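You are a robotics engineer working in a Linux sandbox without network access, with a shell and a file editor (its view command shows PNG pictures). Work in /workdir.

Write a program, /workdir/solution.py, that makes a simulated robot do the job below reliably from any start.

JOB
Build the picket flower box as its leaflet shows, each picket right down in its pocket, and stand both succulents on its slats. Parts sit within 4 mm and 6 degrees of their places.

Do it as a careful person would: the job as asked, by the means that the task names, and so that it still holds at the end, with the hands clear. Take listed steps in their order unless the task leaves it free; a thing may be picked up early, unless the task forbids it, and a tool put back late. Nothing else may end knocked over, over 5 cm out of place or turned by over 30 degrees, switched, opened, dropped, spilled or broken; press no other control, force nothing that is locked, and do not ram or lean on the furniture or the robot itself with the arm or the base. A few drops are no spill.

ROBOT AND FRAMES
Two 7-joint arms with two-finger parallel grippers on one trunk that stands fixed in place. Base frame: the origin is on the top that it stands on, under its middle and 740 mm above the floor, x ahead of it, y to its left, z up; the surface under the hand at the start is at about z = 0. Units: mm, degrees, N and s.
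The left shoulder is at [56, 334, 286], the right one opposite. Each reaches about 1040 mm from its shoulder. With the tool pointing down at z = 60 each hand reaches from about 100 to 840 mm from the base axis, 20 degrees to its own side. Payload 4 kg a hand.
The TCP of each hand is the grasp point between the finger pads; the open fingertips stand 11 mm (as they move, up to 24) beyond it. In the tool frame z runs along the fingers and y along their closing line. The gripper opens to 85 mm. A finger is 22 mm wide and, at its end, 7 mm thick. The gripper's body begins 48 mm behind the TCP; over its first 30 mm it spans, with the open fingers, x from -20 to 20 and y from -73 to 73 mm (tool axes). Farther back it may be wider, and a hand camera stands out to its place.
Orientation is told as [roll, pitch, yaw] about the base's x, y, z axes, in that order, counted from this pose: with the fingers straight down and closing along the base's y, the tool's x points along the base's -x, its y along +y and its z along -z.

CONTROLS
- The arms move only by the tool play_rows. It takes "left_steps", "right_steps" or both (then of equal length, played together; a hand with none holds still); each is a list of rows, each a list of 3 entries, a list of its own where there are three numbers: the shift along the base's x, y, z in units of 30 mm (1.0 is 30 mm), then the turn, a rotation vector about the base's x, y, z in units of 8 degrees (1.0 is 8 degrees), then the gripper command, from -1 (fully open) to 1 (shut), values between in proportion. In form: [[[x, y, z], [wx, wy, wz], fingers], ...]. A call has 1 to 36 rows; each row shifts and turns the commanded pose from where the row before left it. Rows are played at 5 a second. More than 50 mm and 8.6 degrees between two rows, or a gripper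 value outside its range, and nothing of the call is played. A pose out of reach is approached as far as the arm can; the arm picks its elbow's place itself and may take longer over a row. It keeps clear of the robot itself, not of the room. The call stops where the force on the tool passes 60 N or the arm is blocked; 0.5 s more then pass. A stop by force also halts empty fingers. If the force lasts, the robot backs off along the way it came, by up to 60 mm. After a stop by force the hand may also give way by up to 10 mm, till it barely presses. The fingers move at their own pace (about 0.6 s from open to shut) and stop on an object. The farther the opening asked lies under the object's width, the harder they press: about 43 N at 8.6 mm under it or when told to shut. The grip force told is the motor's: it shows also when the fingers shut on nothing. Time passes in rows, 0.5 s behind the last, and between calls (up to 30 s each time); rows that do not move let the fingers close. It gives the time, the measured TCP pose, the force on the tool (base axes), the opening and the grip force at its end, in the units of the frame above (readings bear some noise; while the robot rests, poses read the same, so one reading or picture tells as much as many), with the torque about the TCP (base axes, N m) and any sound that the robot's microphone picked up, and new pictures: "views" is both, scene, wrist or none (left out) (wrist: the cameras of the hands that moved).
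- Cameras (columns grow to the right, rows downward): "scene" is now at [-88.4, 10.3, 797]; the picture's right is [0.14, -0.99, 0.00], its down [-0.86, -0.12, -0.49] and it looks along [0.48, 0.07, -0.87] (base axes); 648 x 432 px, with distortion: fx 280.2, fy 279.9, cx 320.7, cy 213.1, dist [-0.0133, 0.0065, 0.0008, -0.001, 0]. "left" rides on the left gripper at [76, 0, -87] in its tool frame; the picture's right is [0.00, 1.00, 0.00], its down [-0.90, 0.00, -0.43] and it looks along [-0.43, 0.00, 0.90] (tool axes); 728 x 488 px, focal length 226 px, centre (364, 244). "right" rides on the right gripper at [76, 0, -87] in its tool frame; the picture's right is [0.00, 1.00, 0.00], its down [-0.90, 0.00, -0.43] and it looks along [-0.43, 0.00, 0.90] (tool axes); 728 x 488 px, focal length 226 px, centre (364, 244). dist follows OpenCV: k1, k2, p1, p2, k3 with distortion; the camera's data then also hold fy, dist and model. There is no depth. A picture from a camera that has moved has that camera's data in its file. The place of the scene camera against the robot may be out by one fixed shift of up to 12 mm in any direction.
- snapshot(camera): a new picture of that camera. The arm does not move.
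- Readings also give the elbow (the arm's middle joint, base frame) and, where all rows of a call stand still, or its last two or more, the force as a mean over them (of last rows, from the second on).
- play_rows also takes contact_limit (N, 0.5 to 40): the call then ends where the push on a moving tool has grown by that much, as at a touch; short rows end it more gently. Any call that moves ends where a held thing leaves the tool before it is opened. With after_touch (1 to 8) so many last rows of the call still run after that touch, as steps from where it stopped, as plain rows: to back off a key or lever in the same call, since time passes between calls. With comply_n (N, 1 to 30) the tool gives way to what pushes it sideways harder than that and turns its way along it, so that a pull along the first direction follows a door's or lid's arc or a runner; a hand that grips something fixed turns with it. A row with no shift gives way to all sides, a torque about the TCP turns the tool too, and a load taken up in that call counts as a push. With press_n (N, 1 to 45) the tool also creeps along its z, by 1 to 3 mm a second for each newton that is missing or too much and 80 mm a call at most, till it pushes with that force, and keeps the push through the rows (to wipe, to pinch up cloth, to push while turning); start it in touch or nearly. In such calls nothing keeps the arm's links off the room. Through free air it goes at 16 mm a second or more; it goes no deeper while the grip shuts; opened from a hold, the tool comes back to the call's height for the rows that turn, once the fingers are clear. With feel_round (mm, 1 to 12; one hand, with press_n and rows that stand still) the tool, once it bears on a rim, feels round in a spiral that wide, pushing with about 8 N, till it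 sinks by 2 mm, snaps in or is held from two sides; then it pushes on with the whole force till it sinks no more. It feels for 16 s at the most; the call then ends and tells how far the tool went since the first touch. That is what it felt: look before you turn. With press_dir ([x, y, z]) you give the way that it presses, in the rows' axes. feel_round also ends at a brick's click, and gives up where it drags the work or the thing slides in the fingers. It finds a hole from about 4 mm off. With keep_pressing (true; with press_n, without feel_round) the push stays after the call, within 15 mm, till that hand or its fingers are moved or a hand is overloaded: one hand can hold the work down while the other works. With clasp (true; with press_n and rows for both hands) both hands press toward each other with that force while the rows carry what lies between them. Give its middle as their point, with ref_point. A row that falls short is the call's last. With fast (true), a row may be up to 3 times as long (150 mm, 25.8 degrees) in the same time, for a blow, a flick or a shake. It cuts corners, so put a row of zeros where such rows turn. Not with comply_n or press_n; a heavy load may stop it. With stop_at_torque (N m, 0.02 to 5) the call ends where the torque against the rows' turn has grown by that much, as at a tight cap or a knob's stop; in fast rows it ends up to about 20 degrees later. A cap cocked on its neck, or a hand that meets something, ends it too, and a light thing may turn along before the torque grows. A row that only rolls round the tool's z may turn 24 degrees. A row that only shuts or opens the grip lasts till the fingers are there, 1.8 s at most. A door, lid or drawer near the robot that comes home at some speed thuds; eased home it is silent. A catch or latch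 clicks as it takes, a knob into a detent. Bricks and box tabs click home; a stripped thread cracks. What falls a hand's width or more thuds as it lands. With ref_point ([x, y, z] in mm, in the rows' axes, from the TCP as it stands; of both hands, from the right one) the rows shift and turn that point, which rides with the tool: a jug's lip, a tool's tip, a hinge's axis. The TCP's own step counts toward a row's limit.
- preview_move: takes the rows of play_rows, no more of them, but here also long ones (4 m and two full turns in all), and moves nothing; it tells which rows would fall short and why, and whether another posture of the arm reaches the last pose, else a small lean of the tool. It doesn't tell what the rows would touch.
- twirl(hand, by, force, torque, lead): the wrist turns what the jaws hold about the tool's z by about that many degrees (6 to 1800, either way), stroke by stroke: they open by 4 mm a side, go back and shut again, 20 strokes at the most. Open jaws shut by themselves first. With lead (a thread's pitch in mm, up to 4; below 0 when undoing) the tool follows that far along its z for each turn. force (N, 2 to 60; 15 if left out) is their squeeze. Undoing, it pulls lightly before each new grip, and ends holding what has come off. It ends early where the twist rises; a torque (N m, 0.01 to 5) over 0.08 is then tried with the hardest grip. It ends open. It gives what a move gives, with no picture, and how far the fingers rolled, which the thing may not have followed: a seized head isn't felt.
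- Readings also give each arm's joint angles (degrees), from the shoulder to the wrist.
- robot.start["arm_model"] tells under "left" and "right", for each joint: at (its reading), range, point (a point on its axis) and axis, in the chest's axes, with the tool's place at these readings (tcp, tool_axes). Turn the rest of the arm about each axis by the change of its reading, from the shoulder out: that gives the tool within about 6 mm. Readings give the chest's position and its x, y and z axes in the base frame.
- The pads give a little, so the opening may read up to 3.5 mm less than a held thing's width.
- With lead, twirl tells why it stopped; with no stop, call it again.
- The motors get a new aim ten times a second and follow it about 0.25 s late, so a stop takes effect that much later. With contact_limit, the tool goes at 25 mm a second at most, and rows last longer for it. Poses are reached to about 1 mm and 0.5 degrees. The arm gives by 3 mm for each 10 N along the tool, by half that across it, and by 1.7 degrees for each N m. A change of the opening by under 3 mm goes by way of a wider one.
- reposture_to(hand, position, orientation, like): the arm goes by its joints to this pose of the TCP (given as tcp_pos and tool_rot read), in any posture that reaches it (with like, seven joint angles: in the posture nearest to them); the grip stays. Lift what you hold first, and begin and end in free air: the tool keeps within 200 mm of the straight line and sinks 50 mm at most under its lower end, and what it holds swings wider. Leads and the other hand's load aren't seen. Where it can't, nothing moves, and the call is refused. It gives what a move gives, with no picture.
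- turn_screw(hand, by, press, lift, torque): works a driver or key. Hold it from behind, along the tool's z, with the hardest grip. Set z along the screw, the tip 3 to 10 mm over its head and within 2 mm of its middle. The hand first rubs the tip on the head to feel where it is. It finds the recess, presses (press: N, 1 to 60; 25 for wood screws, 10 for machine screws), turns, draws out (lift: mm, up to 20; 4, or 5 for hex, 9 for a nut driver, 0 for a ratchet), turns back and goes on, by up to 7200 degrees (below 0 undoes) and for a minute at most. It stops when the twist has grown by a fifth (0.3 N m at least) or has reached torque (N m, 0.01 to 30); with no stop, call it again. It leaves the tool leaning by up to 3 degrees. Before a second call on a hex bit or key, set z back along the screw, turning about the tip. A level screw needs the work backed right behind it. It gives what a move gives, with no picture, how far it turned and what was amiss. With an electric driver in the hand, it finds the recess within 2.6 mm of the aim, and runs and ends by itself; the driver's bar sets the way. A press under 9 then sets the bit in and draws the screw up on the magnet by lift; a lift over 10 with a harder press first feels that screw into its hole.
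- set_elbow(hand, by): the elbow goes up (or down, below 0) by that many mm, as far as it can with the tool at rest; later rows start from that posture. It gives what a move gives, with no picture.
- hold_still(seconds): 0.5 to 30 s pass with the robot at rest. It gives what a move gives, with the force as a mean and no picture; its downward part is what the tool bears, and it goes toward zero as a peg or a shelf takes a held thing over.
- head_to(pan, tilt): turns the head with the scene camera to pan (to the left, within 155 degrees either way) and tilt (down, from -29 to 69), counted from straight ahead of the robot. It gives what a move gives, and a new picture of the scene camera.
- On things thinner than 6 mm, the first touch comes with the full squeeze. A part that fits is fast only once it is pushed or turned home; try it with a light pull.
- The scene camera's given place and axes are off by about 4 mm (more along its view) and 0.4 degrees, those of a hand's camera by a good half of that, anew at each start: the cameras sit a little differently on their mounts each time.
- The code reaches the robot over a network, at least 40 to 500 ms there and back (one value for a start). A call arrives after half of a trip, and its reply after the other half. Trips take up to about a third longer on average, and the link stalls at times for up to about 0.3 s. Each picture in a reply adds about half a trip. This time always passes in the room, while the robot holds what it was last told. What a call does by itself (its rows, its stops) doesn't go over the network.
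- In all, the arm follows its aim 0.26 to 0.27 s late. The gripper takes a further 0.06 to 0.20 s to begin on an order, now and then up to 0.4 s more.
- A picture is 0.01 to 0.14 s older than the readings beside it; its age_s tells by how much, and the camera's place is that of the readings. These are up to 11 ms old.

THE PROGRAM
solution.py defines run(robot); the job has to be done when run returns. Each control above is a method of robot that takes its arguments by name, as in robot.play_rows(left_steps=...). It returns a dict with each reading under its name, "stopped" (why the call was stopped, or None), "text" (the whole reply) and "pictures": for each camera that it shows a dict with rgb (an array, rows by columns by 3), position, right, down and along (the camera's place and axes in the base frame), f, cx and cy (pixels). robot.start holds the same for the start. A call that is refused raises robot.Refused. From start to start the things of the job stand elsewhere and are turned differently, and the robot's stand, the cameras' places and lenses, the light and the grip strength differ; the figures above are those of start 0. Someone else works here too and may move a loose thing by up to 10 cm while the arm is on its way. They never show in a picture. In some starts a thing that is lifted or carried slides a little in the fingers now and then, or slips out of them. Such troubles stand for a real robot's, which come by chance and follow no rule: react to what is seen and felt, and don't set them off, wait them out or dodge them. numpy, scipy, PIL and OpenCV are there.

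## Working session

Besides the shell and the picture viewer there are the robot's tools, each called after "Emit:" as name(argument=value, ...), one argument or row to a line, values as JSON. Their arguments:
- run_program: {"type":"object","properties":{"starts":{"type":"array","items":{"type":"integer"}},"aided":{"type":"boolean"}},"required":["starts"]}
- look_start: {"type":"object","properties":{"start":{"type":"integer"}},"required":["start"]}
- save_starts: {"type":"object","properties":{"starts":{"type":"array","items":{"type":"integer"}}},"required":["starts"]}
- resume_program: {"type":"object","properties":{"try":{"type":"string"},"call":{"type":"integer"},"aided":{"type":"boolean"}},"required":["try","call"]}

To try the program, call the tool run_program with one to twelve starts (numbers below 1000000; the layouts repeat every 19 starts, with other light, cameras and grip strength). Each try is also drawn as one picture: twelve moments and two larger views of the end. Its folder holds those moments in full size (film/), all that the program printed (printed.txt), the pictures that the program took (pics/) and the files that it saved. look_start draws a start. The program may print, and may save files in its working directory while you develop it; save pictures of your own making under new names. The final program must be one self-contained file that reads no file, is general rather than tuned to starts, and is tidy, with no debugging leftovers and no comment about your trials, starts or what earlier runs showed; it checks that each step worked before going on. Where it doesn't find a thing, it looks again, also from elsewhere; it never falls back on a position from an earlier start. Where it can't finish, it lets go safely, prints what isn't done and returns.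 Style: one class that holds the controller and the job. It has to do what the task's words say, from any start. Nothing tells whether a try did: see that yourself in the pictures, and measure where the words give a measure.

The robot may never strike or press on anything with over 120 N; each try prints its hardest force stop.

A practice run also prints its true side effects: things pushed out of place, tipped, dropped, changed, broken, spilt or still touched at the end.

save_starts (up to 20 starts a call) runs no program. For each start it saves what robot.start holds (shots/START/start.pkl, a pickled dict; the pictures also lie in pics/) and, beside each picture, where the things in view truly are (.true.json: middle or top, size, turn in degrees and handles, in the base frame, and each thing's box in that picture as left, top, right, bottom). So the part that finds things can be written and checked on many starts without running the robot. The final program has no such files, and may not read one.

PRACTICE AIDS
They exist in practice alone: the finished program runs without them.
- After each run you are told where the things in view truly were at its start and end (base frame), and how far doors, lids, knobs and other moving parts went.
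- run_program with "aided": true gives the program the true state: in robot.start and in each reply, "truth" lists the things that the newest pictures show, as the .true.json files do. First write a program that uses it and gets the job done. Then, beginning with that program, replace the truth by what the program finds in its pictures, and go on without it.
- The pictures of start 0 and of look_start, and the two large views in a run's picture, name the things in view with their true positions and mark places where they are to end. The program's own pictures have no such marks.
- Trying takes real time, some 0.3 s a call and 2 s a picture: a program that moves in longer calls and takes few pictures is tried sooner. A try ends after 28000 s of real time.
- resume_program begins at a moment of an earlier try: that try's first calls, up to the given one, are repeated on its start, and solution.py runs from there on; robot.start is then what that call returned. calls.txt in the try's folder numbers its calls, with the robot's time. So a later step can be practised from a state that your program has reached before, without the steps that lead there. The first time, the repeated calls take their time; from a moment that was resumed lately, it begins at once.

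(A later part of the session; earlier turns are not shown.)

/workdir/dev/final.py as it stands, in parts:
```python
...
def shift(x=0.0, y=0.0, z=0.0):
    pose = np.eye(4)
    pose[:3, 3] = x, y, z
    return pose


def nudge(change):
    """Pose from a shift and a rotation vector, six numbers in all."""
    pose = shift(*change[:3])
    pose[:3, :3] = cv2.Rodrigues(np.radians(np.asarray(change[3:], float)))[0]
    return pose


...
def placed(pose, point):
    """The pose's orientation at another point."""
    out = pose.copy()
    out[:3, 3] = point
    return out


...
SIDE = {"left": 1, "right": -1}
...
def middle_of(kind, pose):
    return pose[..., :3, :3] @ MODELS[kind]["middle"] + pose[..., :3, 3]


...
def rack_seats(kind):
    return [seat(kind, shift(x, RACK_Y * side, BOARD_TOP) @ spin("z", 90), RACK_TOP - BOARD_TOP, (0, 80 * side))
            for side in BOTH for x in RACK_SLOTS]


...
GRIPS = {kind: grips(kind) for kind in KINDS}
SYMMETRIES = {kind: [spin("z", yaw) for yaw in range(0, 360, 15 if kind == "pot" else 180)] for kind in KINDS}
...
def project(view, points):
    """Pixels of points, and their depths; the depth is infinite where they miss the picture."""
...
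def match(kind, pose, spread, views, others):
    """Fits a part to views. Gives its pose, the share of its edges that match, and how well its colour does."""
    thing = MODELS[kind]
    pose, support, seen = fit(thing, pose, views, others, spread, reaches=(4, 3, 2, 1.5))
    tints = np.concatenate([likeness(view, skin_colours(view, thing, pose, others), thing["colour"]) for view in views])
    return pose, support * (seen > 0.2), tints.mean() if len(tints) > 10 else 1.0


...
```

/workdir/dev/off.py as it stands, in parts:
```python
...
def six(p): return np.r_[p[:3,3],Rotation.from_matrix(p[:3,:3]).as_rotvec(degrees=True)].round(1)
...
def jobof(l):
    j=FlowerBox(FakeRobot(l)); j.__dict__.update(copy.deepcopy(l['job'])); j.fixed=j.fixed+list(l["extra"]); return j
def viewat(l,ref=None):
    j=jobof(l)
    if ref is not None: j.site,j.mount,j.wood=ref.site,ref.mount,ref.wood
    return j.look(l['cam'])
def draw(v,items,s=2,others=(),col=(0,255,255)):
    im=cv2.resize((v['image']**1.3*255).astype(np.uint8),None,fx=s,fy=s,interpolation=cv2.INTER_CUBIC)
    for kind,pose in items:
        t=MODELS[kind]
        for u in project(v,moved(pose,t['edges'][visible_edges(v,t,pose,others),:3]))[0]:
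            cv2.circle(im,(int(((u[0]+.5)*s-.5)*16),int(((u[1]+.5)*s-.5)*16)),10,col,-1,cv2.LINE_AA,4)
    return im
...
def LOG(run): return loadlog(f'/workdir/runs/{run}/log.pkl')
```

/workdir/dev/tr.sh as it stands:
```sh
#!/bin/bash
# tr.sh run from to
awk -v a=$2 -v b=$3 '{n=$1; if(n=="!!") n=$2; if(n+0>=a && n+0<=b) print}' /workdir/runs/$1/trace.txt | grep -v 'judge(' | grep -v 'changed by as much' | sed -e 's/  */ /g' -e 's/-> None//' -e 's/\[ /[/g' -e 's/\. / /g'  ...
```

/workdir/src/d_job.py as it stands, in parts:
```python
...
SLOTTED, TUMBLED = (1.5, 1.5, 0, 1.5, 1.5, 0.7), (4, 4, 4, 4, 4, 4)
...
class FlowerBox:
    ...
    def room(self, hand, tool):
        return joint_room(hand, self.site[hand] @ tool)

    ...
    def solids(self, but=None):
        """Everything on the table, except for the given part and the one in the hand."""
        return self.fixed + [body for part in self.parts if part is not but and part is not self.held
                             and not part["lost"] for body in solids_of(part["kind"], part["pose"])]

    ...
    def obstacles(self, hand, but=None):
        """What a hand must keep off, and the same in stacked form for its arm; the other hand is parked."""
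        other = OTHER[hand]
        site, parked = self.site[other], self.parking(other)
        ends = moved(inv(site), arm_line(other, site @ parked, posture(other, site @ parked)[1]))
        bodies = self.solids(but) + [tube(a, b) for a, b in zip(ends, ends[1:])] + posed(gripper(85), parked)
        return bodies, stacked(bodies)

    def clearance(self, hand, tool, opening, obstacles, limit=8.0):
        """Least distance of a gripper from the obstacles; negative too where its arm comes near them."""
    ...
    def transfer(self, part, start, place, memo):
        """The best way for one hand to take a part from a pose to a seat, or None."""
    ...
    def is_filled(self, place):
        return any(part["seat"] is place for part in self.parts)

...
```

```bash
cd /workdir && awk '{n=$1; if(n+0>=351 && n+0<=420) print}' runs/021_start76/trace.txt | grep -c . ; grep -n -A14 '366 spot(white' runs/021_start76/trace.txt | cut -c1-200; grep -n -A8 '409 spot(white' runs/021_start76/trace.txt | cut -c1-200;  grep -n -A8 '420 spot(white' runs/021_start76/trace.txt | cut -c1-200; cat src/c_vision.py
```

```text
36
438:    366 spot(white, [view47, view48, view49, view50], [[arr, [4, 4, 0, 0, 0, 4]], [arr, [4, 4, 0, 0, 0, 4]], [arr, [4, 4, 0, 0, 0, 4]], [arr, [1.50, 1.50, 0, 1.50, 1.50, 0.70]], [arr, [4, 4, 4, 4,
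439-      judge(white [47, 48, 49, 50]) [-79.7 203.8  12.   -0.   -0.  -90.6] 0.63 0.89
440-      judge(white [47, 48, 49, 50]) [-202.7  268.1    0.    -0.    -0.  -176.4] 0.71 0.89
441-      judge(white [47, 48, 49, 50]) [-225.9  268.4    0.     0.     0.     1.6] 0.59 0.99
442-      judge(white [47, 48, 49, 50]) [-178.7  -83.3   25.   -69.3   69.3   69.3] 0.65 1.00
443-      judge(white [47, 48, 49, 50]) [-179.   -92.6   25.   -69.4   69.2   69.4] 0.75 1.00
444-      judge(white [47, 48, 49, 50]) [-201.4  268.7   25.   125.8    3.2 -125.8] 0.61 0.93
445-      judge(white [47, 48, 49, 50]) [-201.4  268.8   25.   125.8    3.2 -125.8] 0.62 0.93
446-      judge(white [47, 48, 49, 50]) [-200.8  268.7   25.   125.8    3.2 -125.8] 0.61 0.93
447-      judge(white [47, 48, 49, 50]) [-178.4 -100.1   25.   -69.6   69.    69.6] 0.66 1.00
448-      judge(white [47, 48, 49, 50]) [ -81.4  205.3  124.5 -127.8  124.    -7.5] 0.65 0.94
449-      judge(white [47, 48, 49, 50]) [ -85.3  201.3  145.9 -124.2  121.7   -4.5] 0.57 0.85
450-    366 travel(left, [-100.    38.   290.   155.9   90.     0. ], 85.00) -> None q[-32 -32 -54 118 -25  83 -73]
451-    369 travel(left, [ 10.  90. 290. 180.  -0.   0.], 85.00) -> None q[ 53  -6  18 115   2  70 -35]
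452-      370 reposture(left, [ -99.6   37.   290.2 -155.7  -90.1    0.3]) -> None q[  57  -11   -3  119   -1   72 -119]
504:    409 spot(white, [view59, view60, view61, view62], [[arr, [4, 4, 0, 0, 0, 4]], [arr, [4, 4, 0, 0, 0, 4]], [arr, [4, 4, 0, 0, 0, 4]], [arr, [1.50, 1.50, 0, 1.50, 1.50, 0.70]], [arr, [4, 4, 4, 4,
505-      judge(white [59, 60, 61, 62]) [-80.3 203.   12.    0.    0.   91. ] 0.73 0.89
506-      judge(white [59, 60, 61, 62]) [-80.5 202.9  12.    0.    0.   90.5] 0.73 0.89
507-      judge(white [59, 60, 61, 62]) [-81.3 203.1  12.    0.    0.  105. ] 0.65 0.84
508-      judge(white [59, 60, 61, 62]) [-201.6   84.3    6.     0.6  127.   127. ] 0.59 0.88
509-      judge(white [59, 60, 61, 62]) [-202.    85.     6.     1.1  126.8  126.8] 0.61 0.88
510-      judge(white [59, 60, 61, 62]) [-201.8   84.6    6.     0.8  126.9  126.9] 0.59 0.88
511-      judge(white [59, 60, 61, 62]) [  44.2 -204.7   12.    -1.1   -0.    89.9] 0.65 0.56
512-      judge(white [59, 60, 61, 62]) [-72.2 205.5  12.    0.5   0.3  90.2] 0.57 0.68
519:    420 spot(white, [view63, view64, view65], [[arr, [4, 4, 0, 0, 0, 4]], [arr, [4, 4, 0, 0, 0, 4]], [arr, [4, 4, 0, 0, 0, 4]], [arr, [1.50, 1.50, 0, 1.50, 1.50, 0.70]], [arr, [4, 4, 4, 4, 4, 4]]]
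520-      judge(white [63, 64, 65]) [-246.1 -429.4    0.    -0.    -0.   -90.9] 0.74 1.00
521-      judge(white [63, 64, 65]) [-167.3 -426.8    0.    -0.    -0.   -90.1] 0.84 0.98
522-      judge(white [63, 64, 65]) [-281.  -437.4    6.    58.7   83.7   83.7] 0.58 1.00
523-      judge(white [63, 64, 65]) [-281.  -437.6    6.    58.5   83.9   83.9] 0.57 1.00
524-      judge(white [63, 64, 65]) [-281.1 -437.2    6.    58.7   83.6   83.6] 0.56 0.99
525-      judge(white [63, 64, 65]) [-278.5 -408.6    6.    70.5   67.4   67.4] 0.63 0.97
526-      judge(white [63, 64, 65]) [-284.3 -439.1    6.    57.4   85.2   85.2] 0.59 0.98
527-      judge(white [63, 64, 65]) [-284.4 -438.8    6.    57.5   85.1   85.1] 0.60 0.97

# ---------------------------------------------------------------- pictures

EDGE_CONTRAST = 0.012
# Log ratios of red and of blue to green, against the frame's wood; their tolerance; the least brightness.
COLOURS = {"green": (-0.48, -0.10, 0.15, -1.5), "pine": (-0.02, 0.0, 0.065, -0.7),
           "slat": (-0.06, 0.055, 0.06, -0.6), "white": (-0.15, 0.18, 0.075, -0.15),
           "clay": (0.31, 0.0, 0.15, -1.5)}


def make_view(picture, screens=()):
    """A picture with its camera; screens are solids of the robot that stand in its way."""
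    pose = shift(*picture["position"])
    pose[:3, :3] = Rotation.from_matrix(
        np.array([picture["right"], picture["down"], picture["along"]], float).T).as_matrix()
    return {"given": pose, "pose": pose, "screens": list(screens),
            "focal": np.array([picture["f"], picture.get("fy", picture["f"])], float),
            "centre": np.array([picture["cx"], picture["cy"]], float),
            "radial": np.array(picture.get("dist", (0, 0))[:2], float),
            "image": np.sqrt(np.asarray(picture["rgb"], np.float32) / 255)}


def project(view, points):
    """Pixels of points, and their depths; the depth is infinite where they miss the picture."""
    local = moved(inv(view["pose"]), points)
    depth = local[..., 2]
    flat = local[..., :2] / np.maximum(depth, 1.0)[..., None]
    squared = np.minimum((flat ** 2).sum(-1, keepdims=True), 4.0)
    pixels = flat * (1 + squared * (view["radial"][0] + squared * view["radial"][1])) * view["focal"] \
        + view["centre"]
    height, width = view["image"].shape[:2]
    inside = (depth > 20) & ((pixels > 4) & (pixels < (width - 5, height - 5))).all(-1)
    return pixels, np.where(inside, depth, np.inf)


def showing(edges, eyes):
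    """Which edge points form a visible crease or the outline, for eyes in the thing's frame."""
    a, b = (eyes @ edges[:, k:k + 3].T + edges[:, k + 3] for k in (6, 10))
    steep = 0.06 * np.linalg.norm(eyes, axis=-1, keepdims=True)
    sharp = (edges[:, 6:9] * edges[:, 10:13]).sum(1) < 0.8
    return ((a > 0) != (b > 0)) | ((a > steep) & (b > steep) & sharp)


def on_outline(edges, eyes):
    """Which edge points lie on the outline, for eyes in the thing's frame."""
    return (eyes @ edges[:, 6:9].T + edges[:, 9] > 0) != (eyes @ edges[:, 10:13].T + edges[:, 13] > 0)


def visible_edges(view, thing, pose, others):
    """Indices of the thing's edge points that the camera can see."""
    eye = moved(inv(pose), view["pose"][:3, 3])
    index = np.flatnonzero(showing(thing["edges"], eye))
    index = index[first_hit(eye, thing["edges"][index, :3] - eye, thing["bodies"], -0.4) > 1]
    points, eye = moved(pose, thing["edges"][index, :3]), view["pose"][:3, 3]
    return index[np.isfinite(project(view, points)[1]) & (first_hit(eye, points - eye, others, -0.3) > 1)
                 & (first_hit(eye, points - eye, view["screens"], 1.0) > 1)]


def match_edges(view, points, tangents, reach):
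    """Pixel offsets, along the normals, from model edges to the picture's nearest clear edges."""
    pixels = project(view, points)[0]
    ahead = project(view, points + tangents)[0] - pixels
    ahead /= np.linalg.norm(ahead, axis=1, keepdims=True) + 1e-9
    normals = ahead[:, ::-1] * (-1, 1)
    steps = np.arange(-reach - 1.5, reach + 1.51, 0.25)
    profile = 0
    for sideways in (-1.2, 0.0, 1.2):
        grid = (pixels[:, None] + steps[:, None] * normals[:, None] + sideways * ahead[:, None]).astype(np.float32)
        profile = profile + cv2.remap(view["image"], grid, None, cv2.INTER_CUBIC, borderMode=cv2.BORDER_REPLICATE)
    slope = np.linalg.norm(gaussian_filter1d(profile, 2.4, axis=1, order=1), axis=2) * 4 / 3
    peak = (slope >= np.roll(slope, 1, 1)) & (slope > np.roll(slope, -1, 1)) & (np.abs(steps) <= reach)
    merit = np.where(peak & (slope > EDGE_CONTRAST), slope * np.exp(-0.5 * (steps / (0.6 * reach)) ** 2), 0)
    best, rows = merit.argmax(1).clip(1, len(steps) - 2), np.arange(len(points))
    a, b, c = (slope[rows, best + k] for k in (-1, 0, 1))
    offsets = steps[best] + 0.125 * (a - c) / np.minimum(a - 2 * b + c, -1e-9)
    return np.where(merit.max(1) > 0, offsets, np.nan), normals


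def fit(thing, pose, views, others, spread, axes=np.eye(4), reaches=(5, 3, 2, 1.5, 1.5), camera_spread=None):
    """Moves the thing's model onto the pictures' edges.

    spread holds the likely errors of the pose: three shifts and three turns, in the given axes.
    With camera_spread the mount of the camera that took all the views is corrected as well.
    Returns the pose, the share of visible edge points that match, and how many full views they make.
    """
    scale = np.r_[spread, np.zeros(6) if camera_spread is None else camera_spread]
    total, support, seen = np.zeros(12), 0.0, 0.0
    for reach in reaches:
        slopes, errors, count = [], [], 0
        for view in views:
            edges = thing["edges"][visible_edges(view, thing, pose, others)]
            count += len(edges)
            if len(edges) < 3:
                continue
            points = moved(pose, edges[:, :3])
            offsets, normals = match_edges(view, points, edges[:, 3:6] @ pose[:3, :3].T, reach)
            good = np.isfinite(offsets)
            points, normals = points[good], normals[good] * view["focal"]
            local = moved(inv(view["pose"]), points)
            pull = np.c_[normals, -(normals * local[:, :2]).sum(1) / local[:, 2]] / local[:, 2:]
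            world = pull @ view["pose"][:3, :3].T
            slopes.append(np.c_[world @ axes[:3, :3], np.radians(np.cross(points - pose[:3, 3], world)) @ axes[:3, :3],
                                -pull, np.radians(np.cross(pull, local))] * scale)
            errors.append(offsets[good])
        if not errors:
            return pose, 0.0, 0.0
        slopes, errors, step = np.vstack(slopes), np.concatenate(errors), np.zeros(12)
        for _ in range(5):
            weights = 1 / (1 + ((errors - slopes @ step) / (0.3 * reach)) ** 2)
            weighted = slopes.T * weights * 0.5
            step = np.linalg.solve(weighted @ slopes + np.eye(12), weighted @ errors - total)
        total += step
        change = step * scale
        pose = placed(nudge(np.r_[0, 0, 0, axes[:3, :3] @ change[3:6]]) @ pose, pose[:3, 3] + axes[:3, :3] @ change[:3])
        for view in views:
            view["pose"] = view["pose"] @ nudge(change[6:])
        support = (np.abs(errors - slopes @ step) < 1.0).sum() / count
        seen = count / max(showing(thing["edges"], moved(inv(pose), v["pose"][:3, 3])).sum() for v in views)
    return pose, float(support), float(seen)


def skin_colours(view, thing, pose, others):
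    """Log colours of the thing's faces where the camera can see them."""
    eye = view["pose"][:3, 3]
    local = moved(inv(pose), eye)
    skin = thing["skin"][thing["skin"][:, 3:6] @ local + thing["skin"][:, 6] > 0.15 * np.linalg.norm(local)]
    points = moved(pose, skin[:, :3])
    pixels, depth = project(view, points)
    u, v = np.round(pixels[np.isfinite(depth) & (first_hit(eye, points - eye, [*others, *view["screens"]], 1.0) > 1)]
                    ).astype(int).T
    return log_colours(view)[v, u]


def log_colours(view):
    if "logs" not in view:
        logs = 2 * np.log(cv2.GaussianBlur(view["image"], (0, 0), 0.8) + 0.01)
        view["logs"] = np.dstack([logs[..., 0] - logs[..., 1], logs[..., 2] - logs[..., 1], logs[..., 1]])
    return view["logs"]


def likeness(view, logs, colour):
    """How well log colours agree with a named colour, from 0 to 1. What is overexposed passes for white."""
    red, blue, tolerance, floor = COLOURS[colour]
    blank = (logs[..., 2] > -0.03) & (logs[..., 1] > -0.08) & (colour == "white")
    logs = logs - view["wood"]
    off = ((logs[..., 0] - red) ** 2 + (logs[..., 1] - blue) ** 2) / tolerance ** 2
    return np.maximum(blank, np.clip(1.5 - 0.6 * off, 0, 1) * np.clip(1 + 5 * (logs[..., 2] - floor), 0, 1))


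def match(kind, pose, spread, views, others):
    """Fits a part to views. Gives its pose, the share of its edges that match, and how well its colour does."""
    thing = MODELS[kind]
    pose, support, seen = fit(thing, pose, views, others, spread, reaches=(4, 3, 2, 1.5))
    tints = np.concatenate([likeness(view, skin_colours(view, thing, pose, others), thing["colour"]) for view in views])
    return pose, support * (seen > 0.2), tints.mean() if len(tints) > 10 else 1.0


def rim_contrast(view, pose):
    """How much more like clay the picture is on the rim of a pot at a pose than just outside it."""
    eye, angles, means = view["pose"][:3, 3], np.arange(48) * np.pi / 24, []
    for radius in (POT_RADIUS - 1.6, POT_RADIUS + 2.4):
        points = moved(pose, np.c_[radius * np.cos(angles), radius * np.sin(angles), np.full(48, POT_HEIGHT)])
        pixels, depth = project(view, points)
        seen = np.isfinite(depth) & (first_hit(eye, points - eye, view["screens"], 1.0) > 1) \
            & (first_hit(eye, points - eye, solids_of("pot", pose)[:2], -0.5) > 1)
        u, v = np.round(pixels[seen]).astype(int).T
        means.append(likeness(view, log_colours(view)[v, u], "clay").mean() if seen.sum() > 3 else 0.0)
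    return means[0] - means[1]


def edge_runs(view):
    """For eight directions, how clearly an edge runs that way near each pixel."""
    if "runs" not in view:
        smooth = cv2.GaussianBlur(view["image"], (0, 0), 0.7)
        du, dv = (cv2.Sobel(smooth, cv2.CV_32F, k, 1 - k, scale=1 / 8) for k in (1, 0))
        slopes = [np.linalg.norm(dv * float(np.cos(angle)) - du * float(np.sin(angle)), axis=2)
                  for angle in np.arange(8) * np.pi / 8]
        runs = [np.clip((slopes[k] - 1.5 * slopes[k - 4]) / (2 * EDGE_CONTRAST) - 0.15, 0, 1) for k in range(8)]
        view["runs"] = np.array([(cv2.GaussianBlur(run, (0, 0), 1.3) * 1.3).clip(0, 1) for run in runs], np.float16)
    return view["runs"]


def depth_map(view, bodies):
    """For every fourth pixel, the depth of the nearest solid and its number."""
    height, width = view["image"].shape[:2]
    flat = (np.dstack(np.meshgrid(np.arange(1.5, width + 2, 4), np.arange(1.5, height + 2, 4)))
            - view["centre"]) / view["focal"]
    rays = np.dstack([flat, np.ones(flat.shape[:2])]).reshape(-1, 3) @ view["pose"][:3, :3].T
    layers = np.array([first_hit(view["pose"][:3, 3], rays, solids).reshape(flat.shape[:2])
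                       for solids in (view["screens"], *([body] for body in bodies))])
    return layers.min(0), layers.argmin(0)


def sample(view, depths, points):
    """Pixels of points, their whole columns and rows, and which of them no known solid hides."""
    pixels, depth = project(view, points)
    u, v = np.moveaxis(np.where(np.isfinite(depth)[..., None], pixels + 0.5, 0).astype(int), -1, 0)
    return pixels, u, v, np.isfinite(depth) & (depth < depths[v // 4, u // 4] + 8)


def direction(step):
    """Which of the eight directions of edge_runs a step in the picture takes."""
    return np.round(np.arctan2(step[..., 1], step[..., 0]) * 8 / np.pi).astype(int) % 8


def known_runs(view, depths, bodies):
    """For eight directions, the pixels near which an edge of the solids runs that way."""
    marks = np.zeros(edge_runs(view).shape, np.uint8)
    if bodies:
        points, tangents = (np.vstack([body[key] for body in bodies]) for key in ("points", "tangents"))
        pixels, u, v, seen = sample(view, depths, points + np.arange(-4, 5, 2)[:, None, None] * tangents)
        way = np.broadcast_to(direction(pixels[3] - pixels[1]), u.shape)
        marks[way[seen], v[seen], u[seen]] = 1
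    return np.array([cv2.dilate(mark, np.ones((3, 3))) for mark in marks]) > 0


def evidence(thing, views, others):
    """For each view: the view, the depths of known solids, its edges, and its likeness to the thing's colour.

    Edges and colours that the known solids account for count for little.
    """
    maps = []
    for view in views:
        (depths, owners), runs, tint = depth_map(view, others), edge_runs(view), None
        if thing["colour"]:
            known, tint = known_runs(view, depths, others), likeness(view, log_colours(view), thing["colour"])
            coarse = cv2.resize(tint, owners.shape[::-1], interpolation=cv2.INTER_AREA)
            usual = np.bincount(owners.ravel(), coarse.ravel()) / np.bincount(owners.ravel()).clip(1)
            usual = cv2.resize(usual[owners], tint.shape[::-1])
            bare = cv2.GaussianBlur(np.where(known, runs, 0).max(0).astype(np.float32), (0, 0), 2.0)
            tint = (tint * (1 - 0.45 * usual) * (1 - bare)).astype(np.float32)
            runs = np.minimum(runs, 0.4, out=runs.copy(), where=known)
        maps.append((view, depths, runs, tint))
    return maps


def rate(thing, poses, view, depths, runs, tint, detail):
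    """For many poses of a thing, how far the picture's edges and colours speak for each."""
    eyes = np.einsum("nji,nj->ni", poses[:, :3, :3], view["pose"][:3, 3] - poses[:, :3, 3])

    def seen_at(points):
        return sample(view, depths, points @ poses[:, :3, :3].transpose(0, 2, 1) + poses[:, None, :3, 3])

    edges = thing["edges"][:detail * (3 if thing["colour"] == "clay" else 1)]
    facing = showing(edges, eyes)
    pixels, u, v, seen = seen_at(edges[:, :3])
    way = direction(seen_at(edges[:, :3] + edges[:, 3:6])[0] - pixels)
    merit = ((runs[way, v, u].astype(float) - 0.3) * (facing & seen)).sum(1) / facing.sum(1).clip(1)
    if tint is not None:
        outward = edges[:, :3] - thing["middle"]
        outward -= edges[:, 3:6] * (outward * edges[:, 3:6]).sum(1, keepdims=True)
        outline = on_outline(edges, eyes)
        _, u, v, seen = seen_at(edges[:, :3] + 7 * outward / np.linalg.norm(outward, axis=1, keepdims=True))
        merit -= ((tint[v, u] - 0.5).clip(0) * (outline & seen)).sum(1) / outline.sum(1).clip(1)
        skin = thing["skin"][:detail]
        facing = eyes @ skin[:, 3:6].T + skin[:, 6] > 0.15 * np.linalg.norm(eyes, axis=1, keepdims=True)
        _, u, v, seen = seen_at(skin[:, :3])
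        merit += ((tint[v, u] - 0.55) * (facing & seen)).sum(1) / facing.sum(1).clip(1)
    return merit


def merit_of(thing, poses, maps, detail):
    return np.concatenate([np.mean([rate(thing, batch, *layers, detail) for layers in maps], axis=0)
                           for batch in np.array_split(poses, len(poses) * detail // 15000 + 1)])


def tinted(points, maps, blur):
    """Which points have the wanted colour near them in most of the views that show them."""
    votes = np.zeros(len(points))
    for view, depths, _, tint in maps:
        _, u, v, seen = sample(view, depths, points)
        near = cv2.dilate(cv2.blur(tint, (3, 3)), np.ones((blur, blur)))[v, u] > 0.4
        votes += np.where(near, 1.0, -0.9) * seen
    return votes > 0


def search(thing, seeds, maps, spread):
    """The best distinct poses near the seeds, by random steps that shrink; spread is in base axes."""
    chance = np.random.default_rng(1)

    def leaders(poses, detail, keep):
        poses = poses[np.argsort(-merit_of(thing, poses, maps, detail))[:20000]]
        cells = np.c_[(poses[:, :3, :3] @ thing["middle"] + poses[:, :3, 3]) // (3 * spread[0]),
                      np.round(1.5 * poses[:, :3, 2]),
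                      np.round(2 * np.abs(poses[:, :3, 0]) * (thing["colour"] != "clay"))]
        return poses[np.sort(np.unique(cells, axis=0, return_index=True)[1])[:keep]]

    poses = leaders(seeds, 30, 150)
    for size, detail, keep in ((1.0, 60, 80), (0.6, 90, 40), (0.4, 150, 20), (0.25, 250, 12), (0.15, 250, 8)):
        tries = np.repeat(poses, 30, axis=0)
        steps = chance.normal(size=(len(tries), 6)) * spread * size
        steps[::30] = 0
        middles = tries[:, :3, :3] @ thing["middle"] + tries[:, :3, 3]
        tries[:, :3, :3] = Rotation.from_rotvec(steps[:, 3:], degrees=True).as_matrix() @ tries[:, :3, :3]
        tries[:, :3, 3] = middles + steps[:, :3] - tries[:, :3, :3] @ thing["middle"]
        poses = leaders(tries, detail, keep)
    return poses


def locate(thing, seeds, views, spread):
    """The best poses of a large thing, by its edges alone."""
    plain = {**thing, "colour": None}
    return search(plain, seeds, evidence(plain, views, []), spread)


def grid_poses(attitudes, xs, ys, yaws):
    """Every attitude, turned by every yaw, at every point of a grid."""
    turns = np.array([spin("z", yaw) @ attitude for attitude in attitudes for yaw in yaws])
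    places = np.array([(x, y, 0.0) for x in xs for y in ys])
    poses = np.tile(turns, (len(places), 1, 1))
    poses[:, :3, 3] += np.repeat(places, len(turns), axis=0)
    return poses


def every_way(kind, poses):
    """A part's poses, each turned about its middle to every heading."""
    turns = np.array([spin("z", yaw) for yaw in range(0, 180 if kind == "slat" else 360, 12)])
    middles = middle_of(kind, poses)
    poses = turns.astype(np.float32)[:, None] @ poses.astype(np.float32)
    poses[..., :3, 3] += middles - middle_of(kind, poses)
    return poses.reshape(-1, 4, 4)


def picket_ends(kind, pose, view, tool, stiffness):
    """Pose of a picket held by its faces, from the rows in which its foot, shoulder and point show.

    The camera sees such a picket edge-on, along the picture's middle column. The foot stands against
    a plain ground; at the point, which lies in the gripper's soft shadow, only sharp steps count.
    stiffness is the cost of each millimetre by which it is taken to have slid along the fingers.
    """
    length, half = PICKET_LENGTH[kind], PICKET_WIDTH / 2 * np.sign((inv(tool) @ pose)[0, 0])
    marks = moved(inv(tool) @ pose, [(half, 0, 0), (half, 0, length - PICKET_POINT), (0, 0, length),
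                                     (-half, 0, length - PICKET_POINT)])
    shifts = np.array([(x, 0, z) for x in np.arange(-7, 7.1, 0.5) for z in np.arange(-8, 28, 0.5)])
    swings = np.arange(-12, 12.01, 0.12)
    turns = np.array([shift(z=6) @ spin("y", swing) @ shift(z=-6) for swing in swings])
    points = marks @ turns[:, :3, :3].transpose(0, 2, 1) + turns[:, None, :3, 3] + shifts[:, None, None]
    foot, shoulder, point, beyond = np.moveaxis(project(view, moved(tool, points))[0][..., 1], -1, 0)
    column = project(view, moved(tool, marks))[0][:, 0].mean()
    rows = np.arange(0, len(view["image"]), 0.25, dtype=np.float32)
    grid = np.dstack(np.meshgrid(column + np.arange(-2.5, 3), rows)).astype(np.float32)
    profile = cv2.remap(view["image"], grid, None, cv2.INTER_CUBIC, borderMode=cv2.BORDER_REPLICATE).mean(1)
    fine, medium, coarse = (4 * gaussian_filter1d(profile, blur, axis=0, order=1) for blur in (3.2, 8, 14))
    contrast = np.sqrt(np.clip((fine * medium).sum(1), 0, None))
    step = np.clip(np.linalg.norm(fine, axis=1) - 1.2 * np.linalg.norm(coarse, axis=1), 0, None)
    strength = step / (step + 0.02) * np.where(medium.sum(1) > 0, 1, 0.6)
    crossed = np.cumsum(np.clip(step / 0.012 - 1, 0, 1) * (step >= np.roll(step, 1)) * (step > np.roll(step, -1)))
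    slide_cost = np.abs(shifts) @ (0.08, 0, stiffness) + 0.15 * np.clip(-1.5 - shifts[:, 2], 0, None)
    merit = (3 * np.interp(foot, rows, contrast / (contrast + 0.04))
             + np.interp(np.maximum(point, beyond), rows, strength)
             + 0.3 * np.interp(shoulder, rows, step / (step + 0.015))
             - 0.5 * np.clip(np.interp(point - 2, rows, crossed) - np.interp(shoulder + 3, rows, crossed), 0, 1)
             - slide_cost[:, None] - 0.08 * np.abs(swings))
    i, j = np.unravel_index(merit.argmax(), merit.shape)
    return tool @ shift(*shifts[i]) @ turns[j] @ inv(tool) @ pose
```

```bash
cd /workdir && cat > dev/t5.py <<'EOF'
exec(open('/workdir/dev/off.py').read())
L=LOG('021_start76')
j=jobof(L[66])
vs=[viewat(L[i]) for i in (47,48,49,50)]
part=[p for p in j.parts if p['kind']=='white' and not p['seat']][0]
print(six(part['pose']))
ims=[]
for v in vs+[viewat(L[66]),viewat(L[46])]:
    im=draw(v,[('white',part['pose'])],3)
    u=project(v,middle_of('white',part['pose'])[None])[0][0]*3
    x,y=int(np.clip(u[0]-250,0,im.shape[1]-500)),int(np.clip(u[1]-250,0,im.shape[0]-500))
    ims.append(im[y:y+500,x:x+500])
im=np.vstack([np.hstack(ims[:3]),np.hstack(ims[3:])])
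cv2.imwrite('/workdir/dev/v76a.png',im[...,::-1])
slot=rack_seats('white')[5]['pose']
others=j.solids(part)
for v in [vs]+[[v] for v in vs]:
    for s in (slot,part['pose']):
        p,su,t=match('white',s,SLOTTED,v,others); print(six(p),round(su,2),round(t,2))
EOF
python3 dev/t5.py
```

```text
[-71.7 205.   12.   -2.5  -1.8  89.7]
[-72.3 205.5  12.    1.4   1.3  90.1] 0.49 0.7
[-70.7 204.7  12.   -3.7  -4.4  89.8] 0.75 0.91
[-70.  205.7  12.    0.3   0.4  90. ] 0.56 0.5
[-71.7 205.5  12.   -3.1  -4.4  89.5] 0.78 1.0
[-70.8 205.5  12.   -0.1   1.   89.9] 0.61 0.77
[-72.5 205.8  12.   -1.3  -1.8  89.7] 0.58 0.86
[-71.8 203.7  12.    1.5   0.2  89.9] 0.57 0.88
[-71.9 205.3  12.   -2.8  -4.   89.9] 0.94 0.92
[-71.4 206.2  12.    0.9   1.2  90. ] 0.42 0.74
[-71.  204.3  12.   -3.3  -3.6  89.7] 0.97 1.0
```

View /workdir/dev/v76a.png

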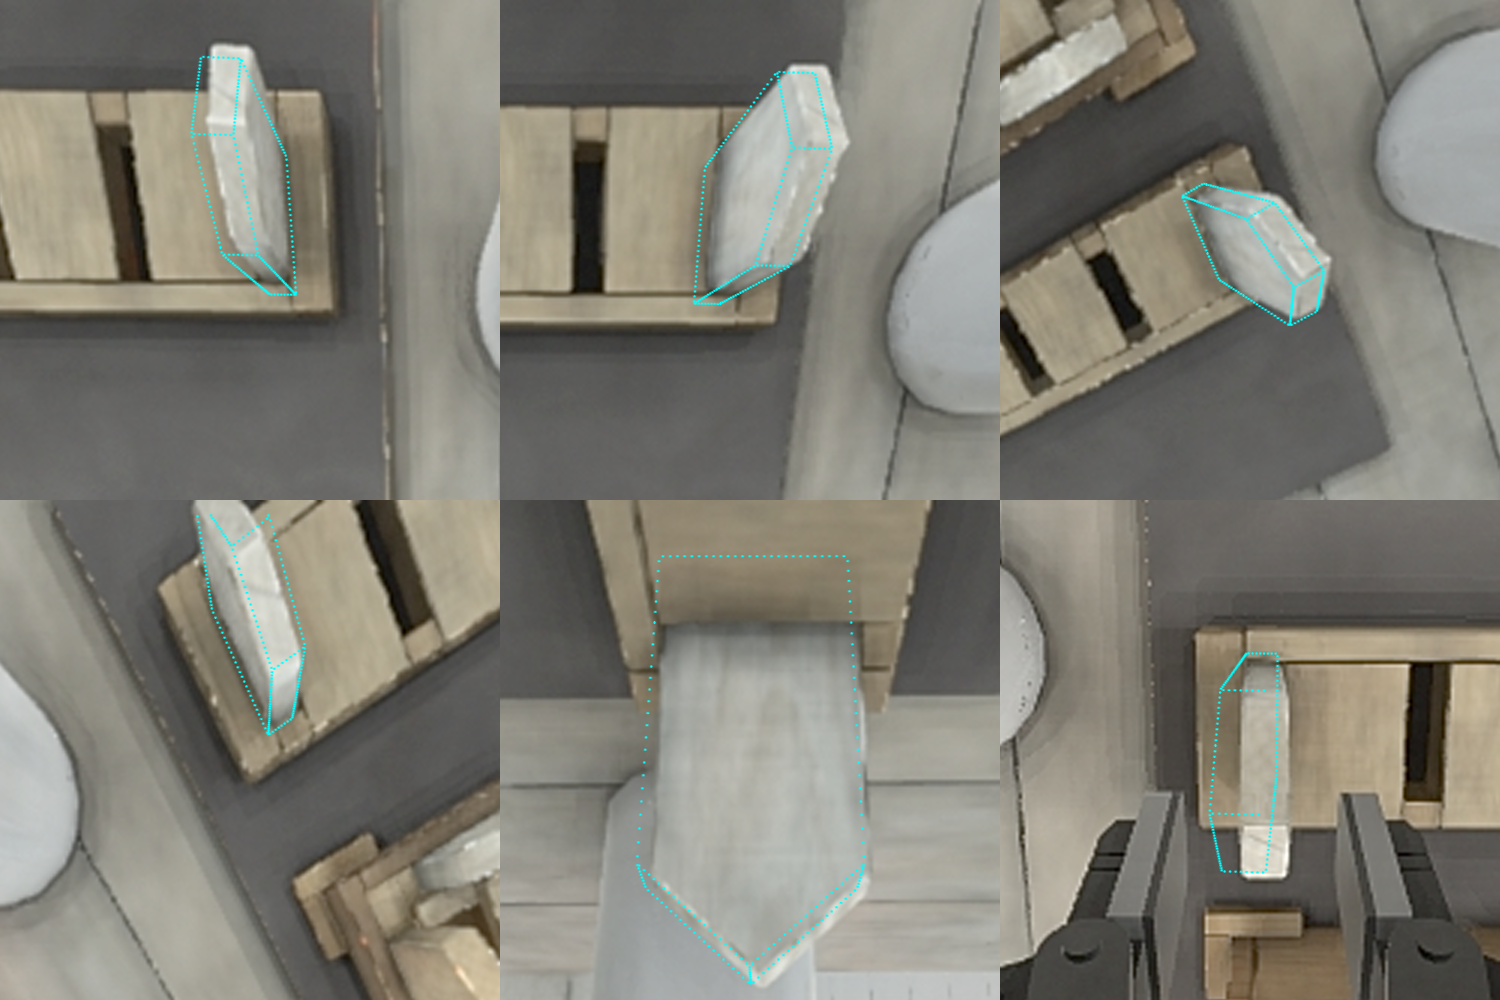

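```bash
cd /workdir && cat > dev/t5.py <<'EOF'
exec(open('/workdir/dev/off.py').read())
L=LOG('021_start76')
j=jobof(L[66])
part=[p for p in j.parts if p['kind']=='white' and not p['seat']][0]
place=[s for s in j.seats if s['kind']=='white' and not j.is_filled(s)][0]
slot=rack_seats('white')[5]['pose']
for sb in (j.setbacks,[]):
  j.setbacks=sb
  for name,p in (('nominal',slot),('seen',part['pose']),('true',nudge([-71,204.5,12,0,0,0])@placed(nudge([0,0,0,-3.3,-3.6,89.7]),(0,0,0)))):
    m=j.transfer(part,p,place,{})
    print(name,m and (m['hand'],m['cost'],six(m['grip']),m['opening']))
    for hand in SIDE:
        ob=j.obstacles(hand,part)
        for g in GRIPS['white'][:7]:
            for tw in SYMMETRIES['white']:
                t=p@tw@g['pose']
                r=[round(j.room(hand,shift(z=z)@t)) for z in (0,70,150)]
                if min(r)>-15 and not sb: print('   ',hand,six(t),r,[round(j.clearance(hand,shift(z=z)@t,30,ob),1) for z in (0,70,140)])
EOF
python3 dev/t5.py; dev/tr.sh 021_start76 591 690 190 | grep -v 'track_frame' | grep -v 'False' | cut -c1-170 | tail -48
```

```text
nominal ('right', np.float64(97.87655440710844), array([  0. ,   0. ,  94. , 179. ,   0. ,  18.8]), 30.0)
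seen None
true None
nominal ('right', np.float64(67.87655440710844), array([  0. ,   0. ,  94. , 179. ,   0. ,  18.8]), 30.0)
    left [-71.  205.  106.  106.7 106.7 -34.7] [-9, -3, 6] [8.0, 8.0, 8.0]
    left [ -71.   205.   106.  -106.7  106.7   34.7] [-3, 2, 11] [-11.6, 8.0, 8.0]
    left [-71.  205.  106.  114.  114.  -24.2] [-13, -5, 6] [-1.0, -1.0, -1.0]
    left [ -71.   205.   106.  -114.   114.    24.2] [-8, -1, 10] [6.6, 8.0, 8.0]
    left [ -71.   205.   106.  -121.   121.    12.7] [-12, -3, 8] [8.0, 8.0, 8.0]
    left [ -71.   205.   106.  -121.  -121.   -12.7] [-12, -3, 8] [8.0, 8.0, 8.0]
    left [ -71.   205.   106.  -114.  -114.   -24.2] [-8, -1, 10] [8.0, 8.0, 8.0]
    left [ -71.   205.   106.   114.  -114.    24.2] [-13, -5, 6] [-1.0, -1.0, -1.0]
    left [ -71.   205.   106.  -106.7 -106.7  -34.7] [-13, -4, 3] [8.0, 8.0, 8.0]
    right [ -71.   205.   106.  -106.7  106.7   34.7] [-5, 2, 10] [-11.6, 8.0, 8.0]
    right [ -71.   205.   106.  -114.   114.    24.2] [3, 0, -3] [6.6, 8.0, 8.0]
    right [ -71.   205.   106.  -121.   121.    12.7] [-7, -7, -8] [8.0, 8.0, 8.0]
    right [-71.  205.  106.  127.3 127.3   0. ] [27, 20, 7] [-1.0, -1.0, -1.0]
    right [ -71.   205.   106.   127.3 -127.3   -0. ] [-10, -10, -10] [-1.0, -1.0, -1.0]
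    right [ -71.   205.   106.  -121.  -121.   -12.7] [34, 41, 32] [8.0, 8.0, 8.0]
    right [ -71.   205.   106.  -114.  -114.   -24.2] [12, 22, 34] [8.0, 8.0, 8.0]
    right [ -71.   205.   106.  -106.7 -106.7  -34.7] [-5, 2, 13] [8.0, 8.0, 8.0]
seen None
    left [-76.2 205.7 105.9 106.5 104.4 -32.3] [-11, -5, 5] [-1.0, -1.0, -1.0]
    left [ -76.2  205.7  105.9 -106.6  105.4   31.4] [-5, 1, 9] [-9.6, 8.0, 8.0]
    left [ -76.2  205.7  105.9 -113.6  112.9   20.9] [-10, -3, 8] [8.0, 8.0, 8.0]
    left [ -76.2  205.7  105.9 -115.  -115.7  -26.8] [-11, -3, 8] [8.0, 8.0, 8.0]
    right [ -76.2  205.7  105.9 -106.6  105.4   31.4] [-8, 0, 3] [-9.6, 8.0, 8.0]
    right [ -76.2  205.7  105.9 -113.6  112.9   20.9] [-4, -6, -7] [8.0, 8.0, 8.0]
    right [ -76.2  205.7  105.9 -120.   119.9    9.2] [-11, -11, -11] [-1.0, -1.0, -1.0]
    right [-76.2 205.7 105.9 125.9 125.4   2.5] [27, 20, 7] [-1.0, -1.0, -1.0]
    right [ -76.2  205.7  105.9 -125.9  126.4   -3.5] [-13, -13, -12] [-1.0, -1.0, -1.0]
    right [ -76.2  205.7  105.9 -122.4 -122.5  -15.3] [33, 42, 32] [-1.0, -1.0, -1.0]
    right [ -76.2  205.7  105.9 -115.  -115.7  -26.8] [11, 21, 33] [8.0, 8.0, 8.0]
    right [ -76.2  205.7  105.9 -107.2 -108.5  -37.2] [-8, 0, 12] [8.0, 8.0, 8.0]
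true None
    left [-78.2 204.2 105.7 106.8 103.8 -30.1] [-12, -6, 4] [-1.0, -1.0, -1.0]
    left [ -78.2  204.2  105.7 -106.1  103.9   30.2] [-5, 0, 9] [-7.0, 8.0, 8.0]
    left [ -78.2  204.2  105.7 -112.8  111.5   19.7] [-11, -3, 8] [5.8, 8.0, 8.0]
    right [ -78.2  204.2  105.7 -106.1  103.9   30.2] [-11, -3, 0] [-7.0, 8.0, 8.0]
    right [ -78.2  204.2  105.7 -112.8  111.5   19.7] [-8, -9, -9] [-1.0, -1.0, -1.0]
    right [ -78.2  204.2  105.7 -119.1  118.6    8.1] [-13, -13, -12] [-1.0, -1.0, -1.0]
    right [-78.2 204.2 105.7 125.4 124.9   5. ] [29, 23, 11] [-1.0, -1.0, -1.0]
    right [ -78.2  204.2  105.7 -122.5 -123.   -17.8] [31, 41, 35] [-1.0, -1.0, -1.0]
    right [ -78.2  204.2  105.7 -114.9 -116.3  -29.3] [9, 19, 31] [-1.0, -1.0, -1.0]
    right [ -78.2  204.2  105.7 -106.9 -109.1  -39.5] [-11, -3, 9] [8.0, 8.0, 8.0]
 649 hunt(<white [-88.7 160 51.4 -95.9 -59.2 5.7] T LOST>)  <white [-90.7 175.5 49.9 -95 -58.3 6 ] T> cpu24
 649 travel(left, [-138.2 323.3 290 46.6 -173.9 0 ], 85.00)  q[-68 -27 -6 128 -3 79 -147]
 649 travel(right, [74.2 -440.1 340 180 -0.1 0 ], 85.00)  q[-2 -4 0 104 0 80 2]
 655 travel(left, [-20.2 241.3 290 90 155.9 0 ], 85.00)  q[-36 -17 -22 122 -6 74 -103]
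 658 travel(left, [1.8 143.3 290 46.6 -173.9 0 ], 85.00)  q[24 -10 1 119 0 71 128]
 662 travel(left, [-138.2 83.3 290 46.6 173.9 0 ], 85.00)  q[43 -20 -13 124 -5 75 156]
 665 spot(white, [view96, view97, view98, view99], [[arr, [4, 4, 0, 0, 0, 4]], [arr, [4, 4, 0, 0, 0, 4]], [arr, [4, 4, 0, 0, 0, 4]], [arr, [1.50, 1.50, 0, 1.50, 1.50, 0.7
 665 detour(<white [-90.7 175.5 49.9 -95 -58.3 6 ] T>, seat(white [29.3 -98.3 22 ]))  
 665 detour(<white [-90.7 175.5 49.9 -95 -58.3 6 ] T>, seat(white [29.3 -98.3 22 ]))  
 665 drag(<white [-90.7 175.5 49.9 -95 -58.3 6 ] T>) RAISED the arm fell short of its aim
 665 rub(<white [-90.7 175.5 49.9 -95 -58.3 6 ] T>, [-122.5 219.2 28.8], [[22.5 39 0 ]]) RAISED the arm fell short of its aim
 665 travel(right, [-117.1 216.1 89.4 -168.8 45.2 22.2], 0.00) RAISED the arm fell short of its aim
 665 travel(left, [71.7 440.5 340 180 0.6 0 ], 85.00)  q[-14 5 25 96 -2 80 40]
 !! 670 play_rows ["right hand out of reach, approached as far as the arm can: row 2 (row 2: the arm would meet the robot's body; short by 18.0 mm and 0.0 degrees)"]
 670 recover() RAISED the arm fell short of its aim
 !! 672 play_rows ['right hand out of reach, approached as far as the arm can: row 7 (row 7: the arm would meet the other arm; short by 4.0 mm and 0.0 degrees)']
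 672 detour(<white [-90.7 175.5 49.9 -95 -58.3 6 ] T>, seat(white [29.3 -98.3 22 ]))  
 672 detour(<white [-90.7 175.5 49.9 -95 -58.3 6 ] T>, seat(white [29.3 -98.3 22 ]))  
 672 drag(<white [-90.7 175.5 49.9 -95 -58.3 6 ] T>) RAISED the arm fell short of its aim
 672 rub(<white [-90.7 175.5 49.9 -95 -58.3 6 ] T>, [-122.5 219.2 28.8], [[22.5 39 0 ]]) RAISED the arm fell short of its aim
 672 travel(right, [-117.1 216.1 89.4 -168.8 45.2 22.2], 0.00) RAISED the arm fell short of its aim
 674 travel(right, [-117.1 216.1 89.4 -168.8 45.2 22.2], 0.00) RAISED the arm fell short of its aim
 !! 677 play_rows ["right hand out of reach, approached as far as the arm can: row 1 (row 1: the arm would meet the robot's body; short by 18.0 mm and 0.0 degrees)"]
 677 recover()  
 !! 679 play_rows ['right hand out of reach, approached as far as the arm can: row 9 (row 9: the arm would meet the other arm; short by 4.0 mm and 0.0 degrees)']
 679 detour(<white [-90.7 175.5 49.9 -95 -58.3 6 ] T>, seat(white [29.3 -98.3 22 ]))  
 679 detour(<white [-90.7 175.5 49.9 -95 -58.3 6 ] T>, seat(white [29.3 -98.3 22 ]))  
 679 drag(<white [-90.7 175.5 49.9 -95 -58.3 6 ] T>) RAISED the arm fell short of its aim
 679 rub(<white [-90.7 175.5 49.9 -95 -58.3 6 ] T>, [-122.5 219.2 28.8], [[22.5 39 0 ]]) RAISED the arm fell short of its aim
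 679 travel(right, [-117.1 216.1 89.4 -168.8 45.2 22.2], 0.00) RAISED the arm fell short of its aim
 !! 681 play_rows ["right hand out of reach, approached as far as the arm can: row 3 (row 3: the arm would meet the robot's body; short by 18.0 mm and 0.0 degrees)"]
 681 recover() RAISED the arm fell short of its aim
 !! 683 play_rows ['right hand out of reach, approached as far as the arm can: row 7 (row 7: the arm would meet the other arm; short by 4.0 mm and 0.0 degrees)']
 683 detour(<white [-90.7 175.5 49.9 -95 -58.3 6 ] T>, seat(white [29.3 -98.3 22 ]))  
 683 detour(<white [-90.7 175.5 49.9 -95 -58.3 6 ] T>, seat(white [29.3 -98.3 22 ]))  
 683 drag(<white [-90.7 175.5 49.9 -95 -58.3 6 ] T>) RAISED the arm fell short of its aim
 683 rub(<white [-90.7 175.5 49.9 -95 -58.3 6 ] T>, [-122.5 219.2 28.8], [[22.5 39 0 ]]) RAISED the arm fell short of its aim
 683 travel(right, [-117.1 216.1 89.4 -168.8 45.2 22.2], 0.00) RAISED the arm fell short of its aim
 !! 685 play_rows ['right hand out of reach, approached as far as the arm can: row 1 (row 1: the arm would meet the other arm; short by 5.0 mm and 0.0 degrees)']
 685 recover() RAISED the arm fell short of its aim
 !! 687 play_rows ['right hand out of reach, approached as far as the arm can: row 2 (row 2: the arm would meet the other arm; short by 3.0 mm and 0.0 degrees)']
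 687 detour(<white [-90.7 175.5 49.9 -95 -58.3 6 ] T>, seat(white [29.3 -98.3 22 ]))  
 687 detour(<white [-90.7 175.5 49.9 -95 -58.3 6 ] T>, seat(white [29.3 -98.3 22 ]))  
 687 drag(<white [-90.7 175.5 49.9 -95 -58.3 6 ] T>) RAISED the arm fell short of its aim
 687 rub(<white [-90.7 175.5 49.9 -95 -58.3 6 ] T>, [-122.5 219.2 28.8], [[22.5 39 0 ]]) RAISED the arm fell short of its aim
 687 travel(right, [-117.1 216.1 89.4 -168.8 45.2 22.2], 0.00) RAISED the arm fell short of its aim
 !! 689 play_rows ["right hand out of reach, approached as far as the arm can: row 3 (row 3: the arm would meet the robot's body; short by 18.0 mm and 0.0 degrees)"]
 689 recover() RAISED the arm fell short of its aim
```

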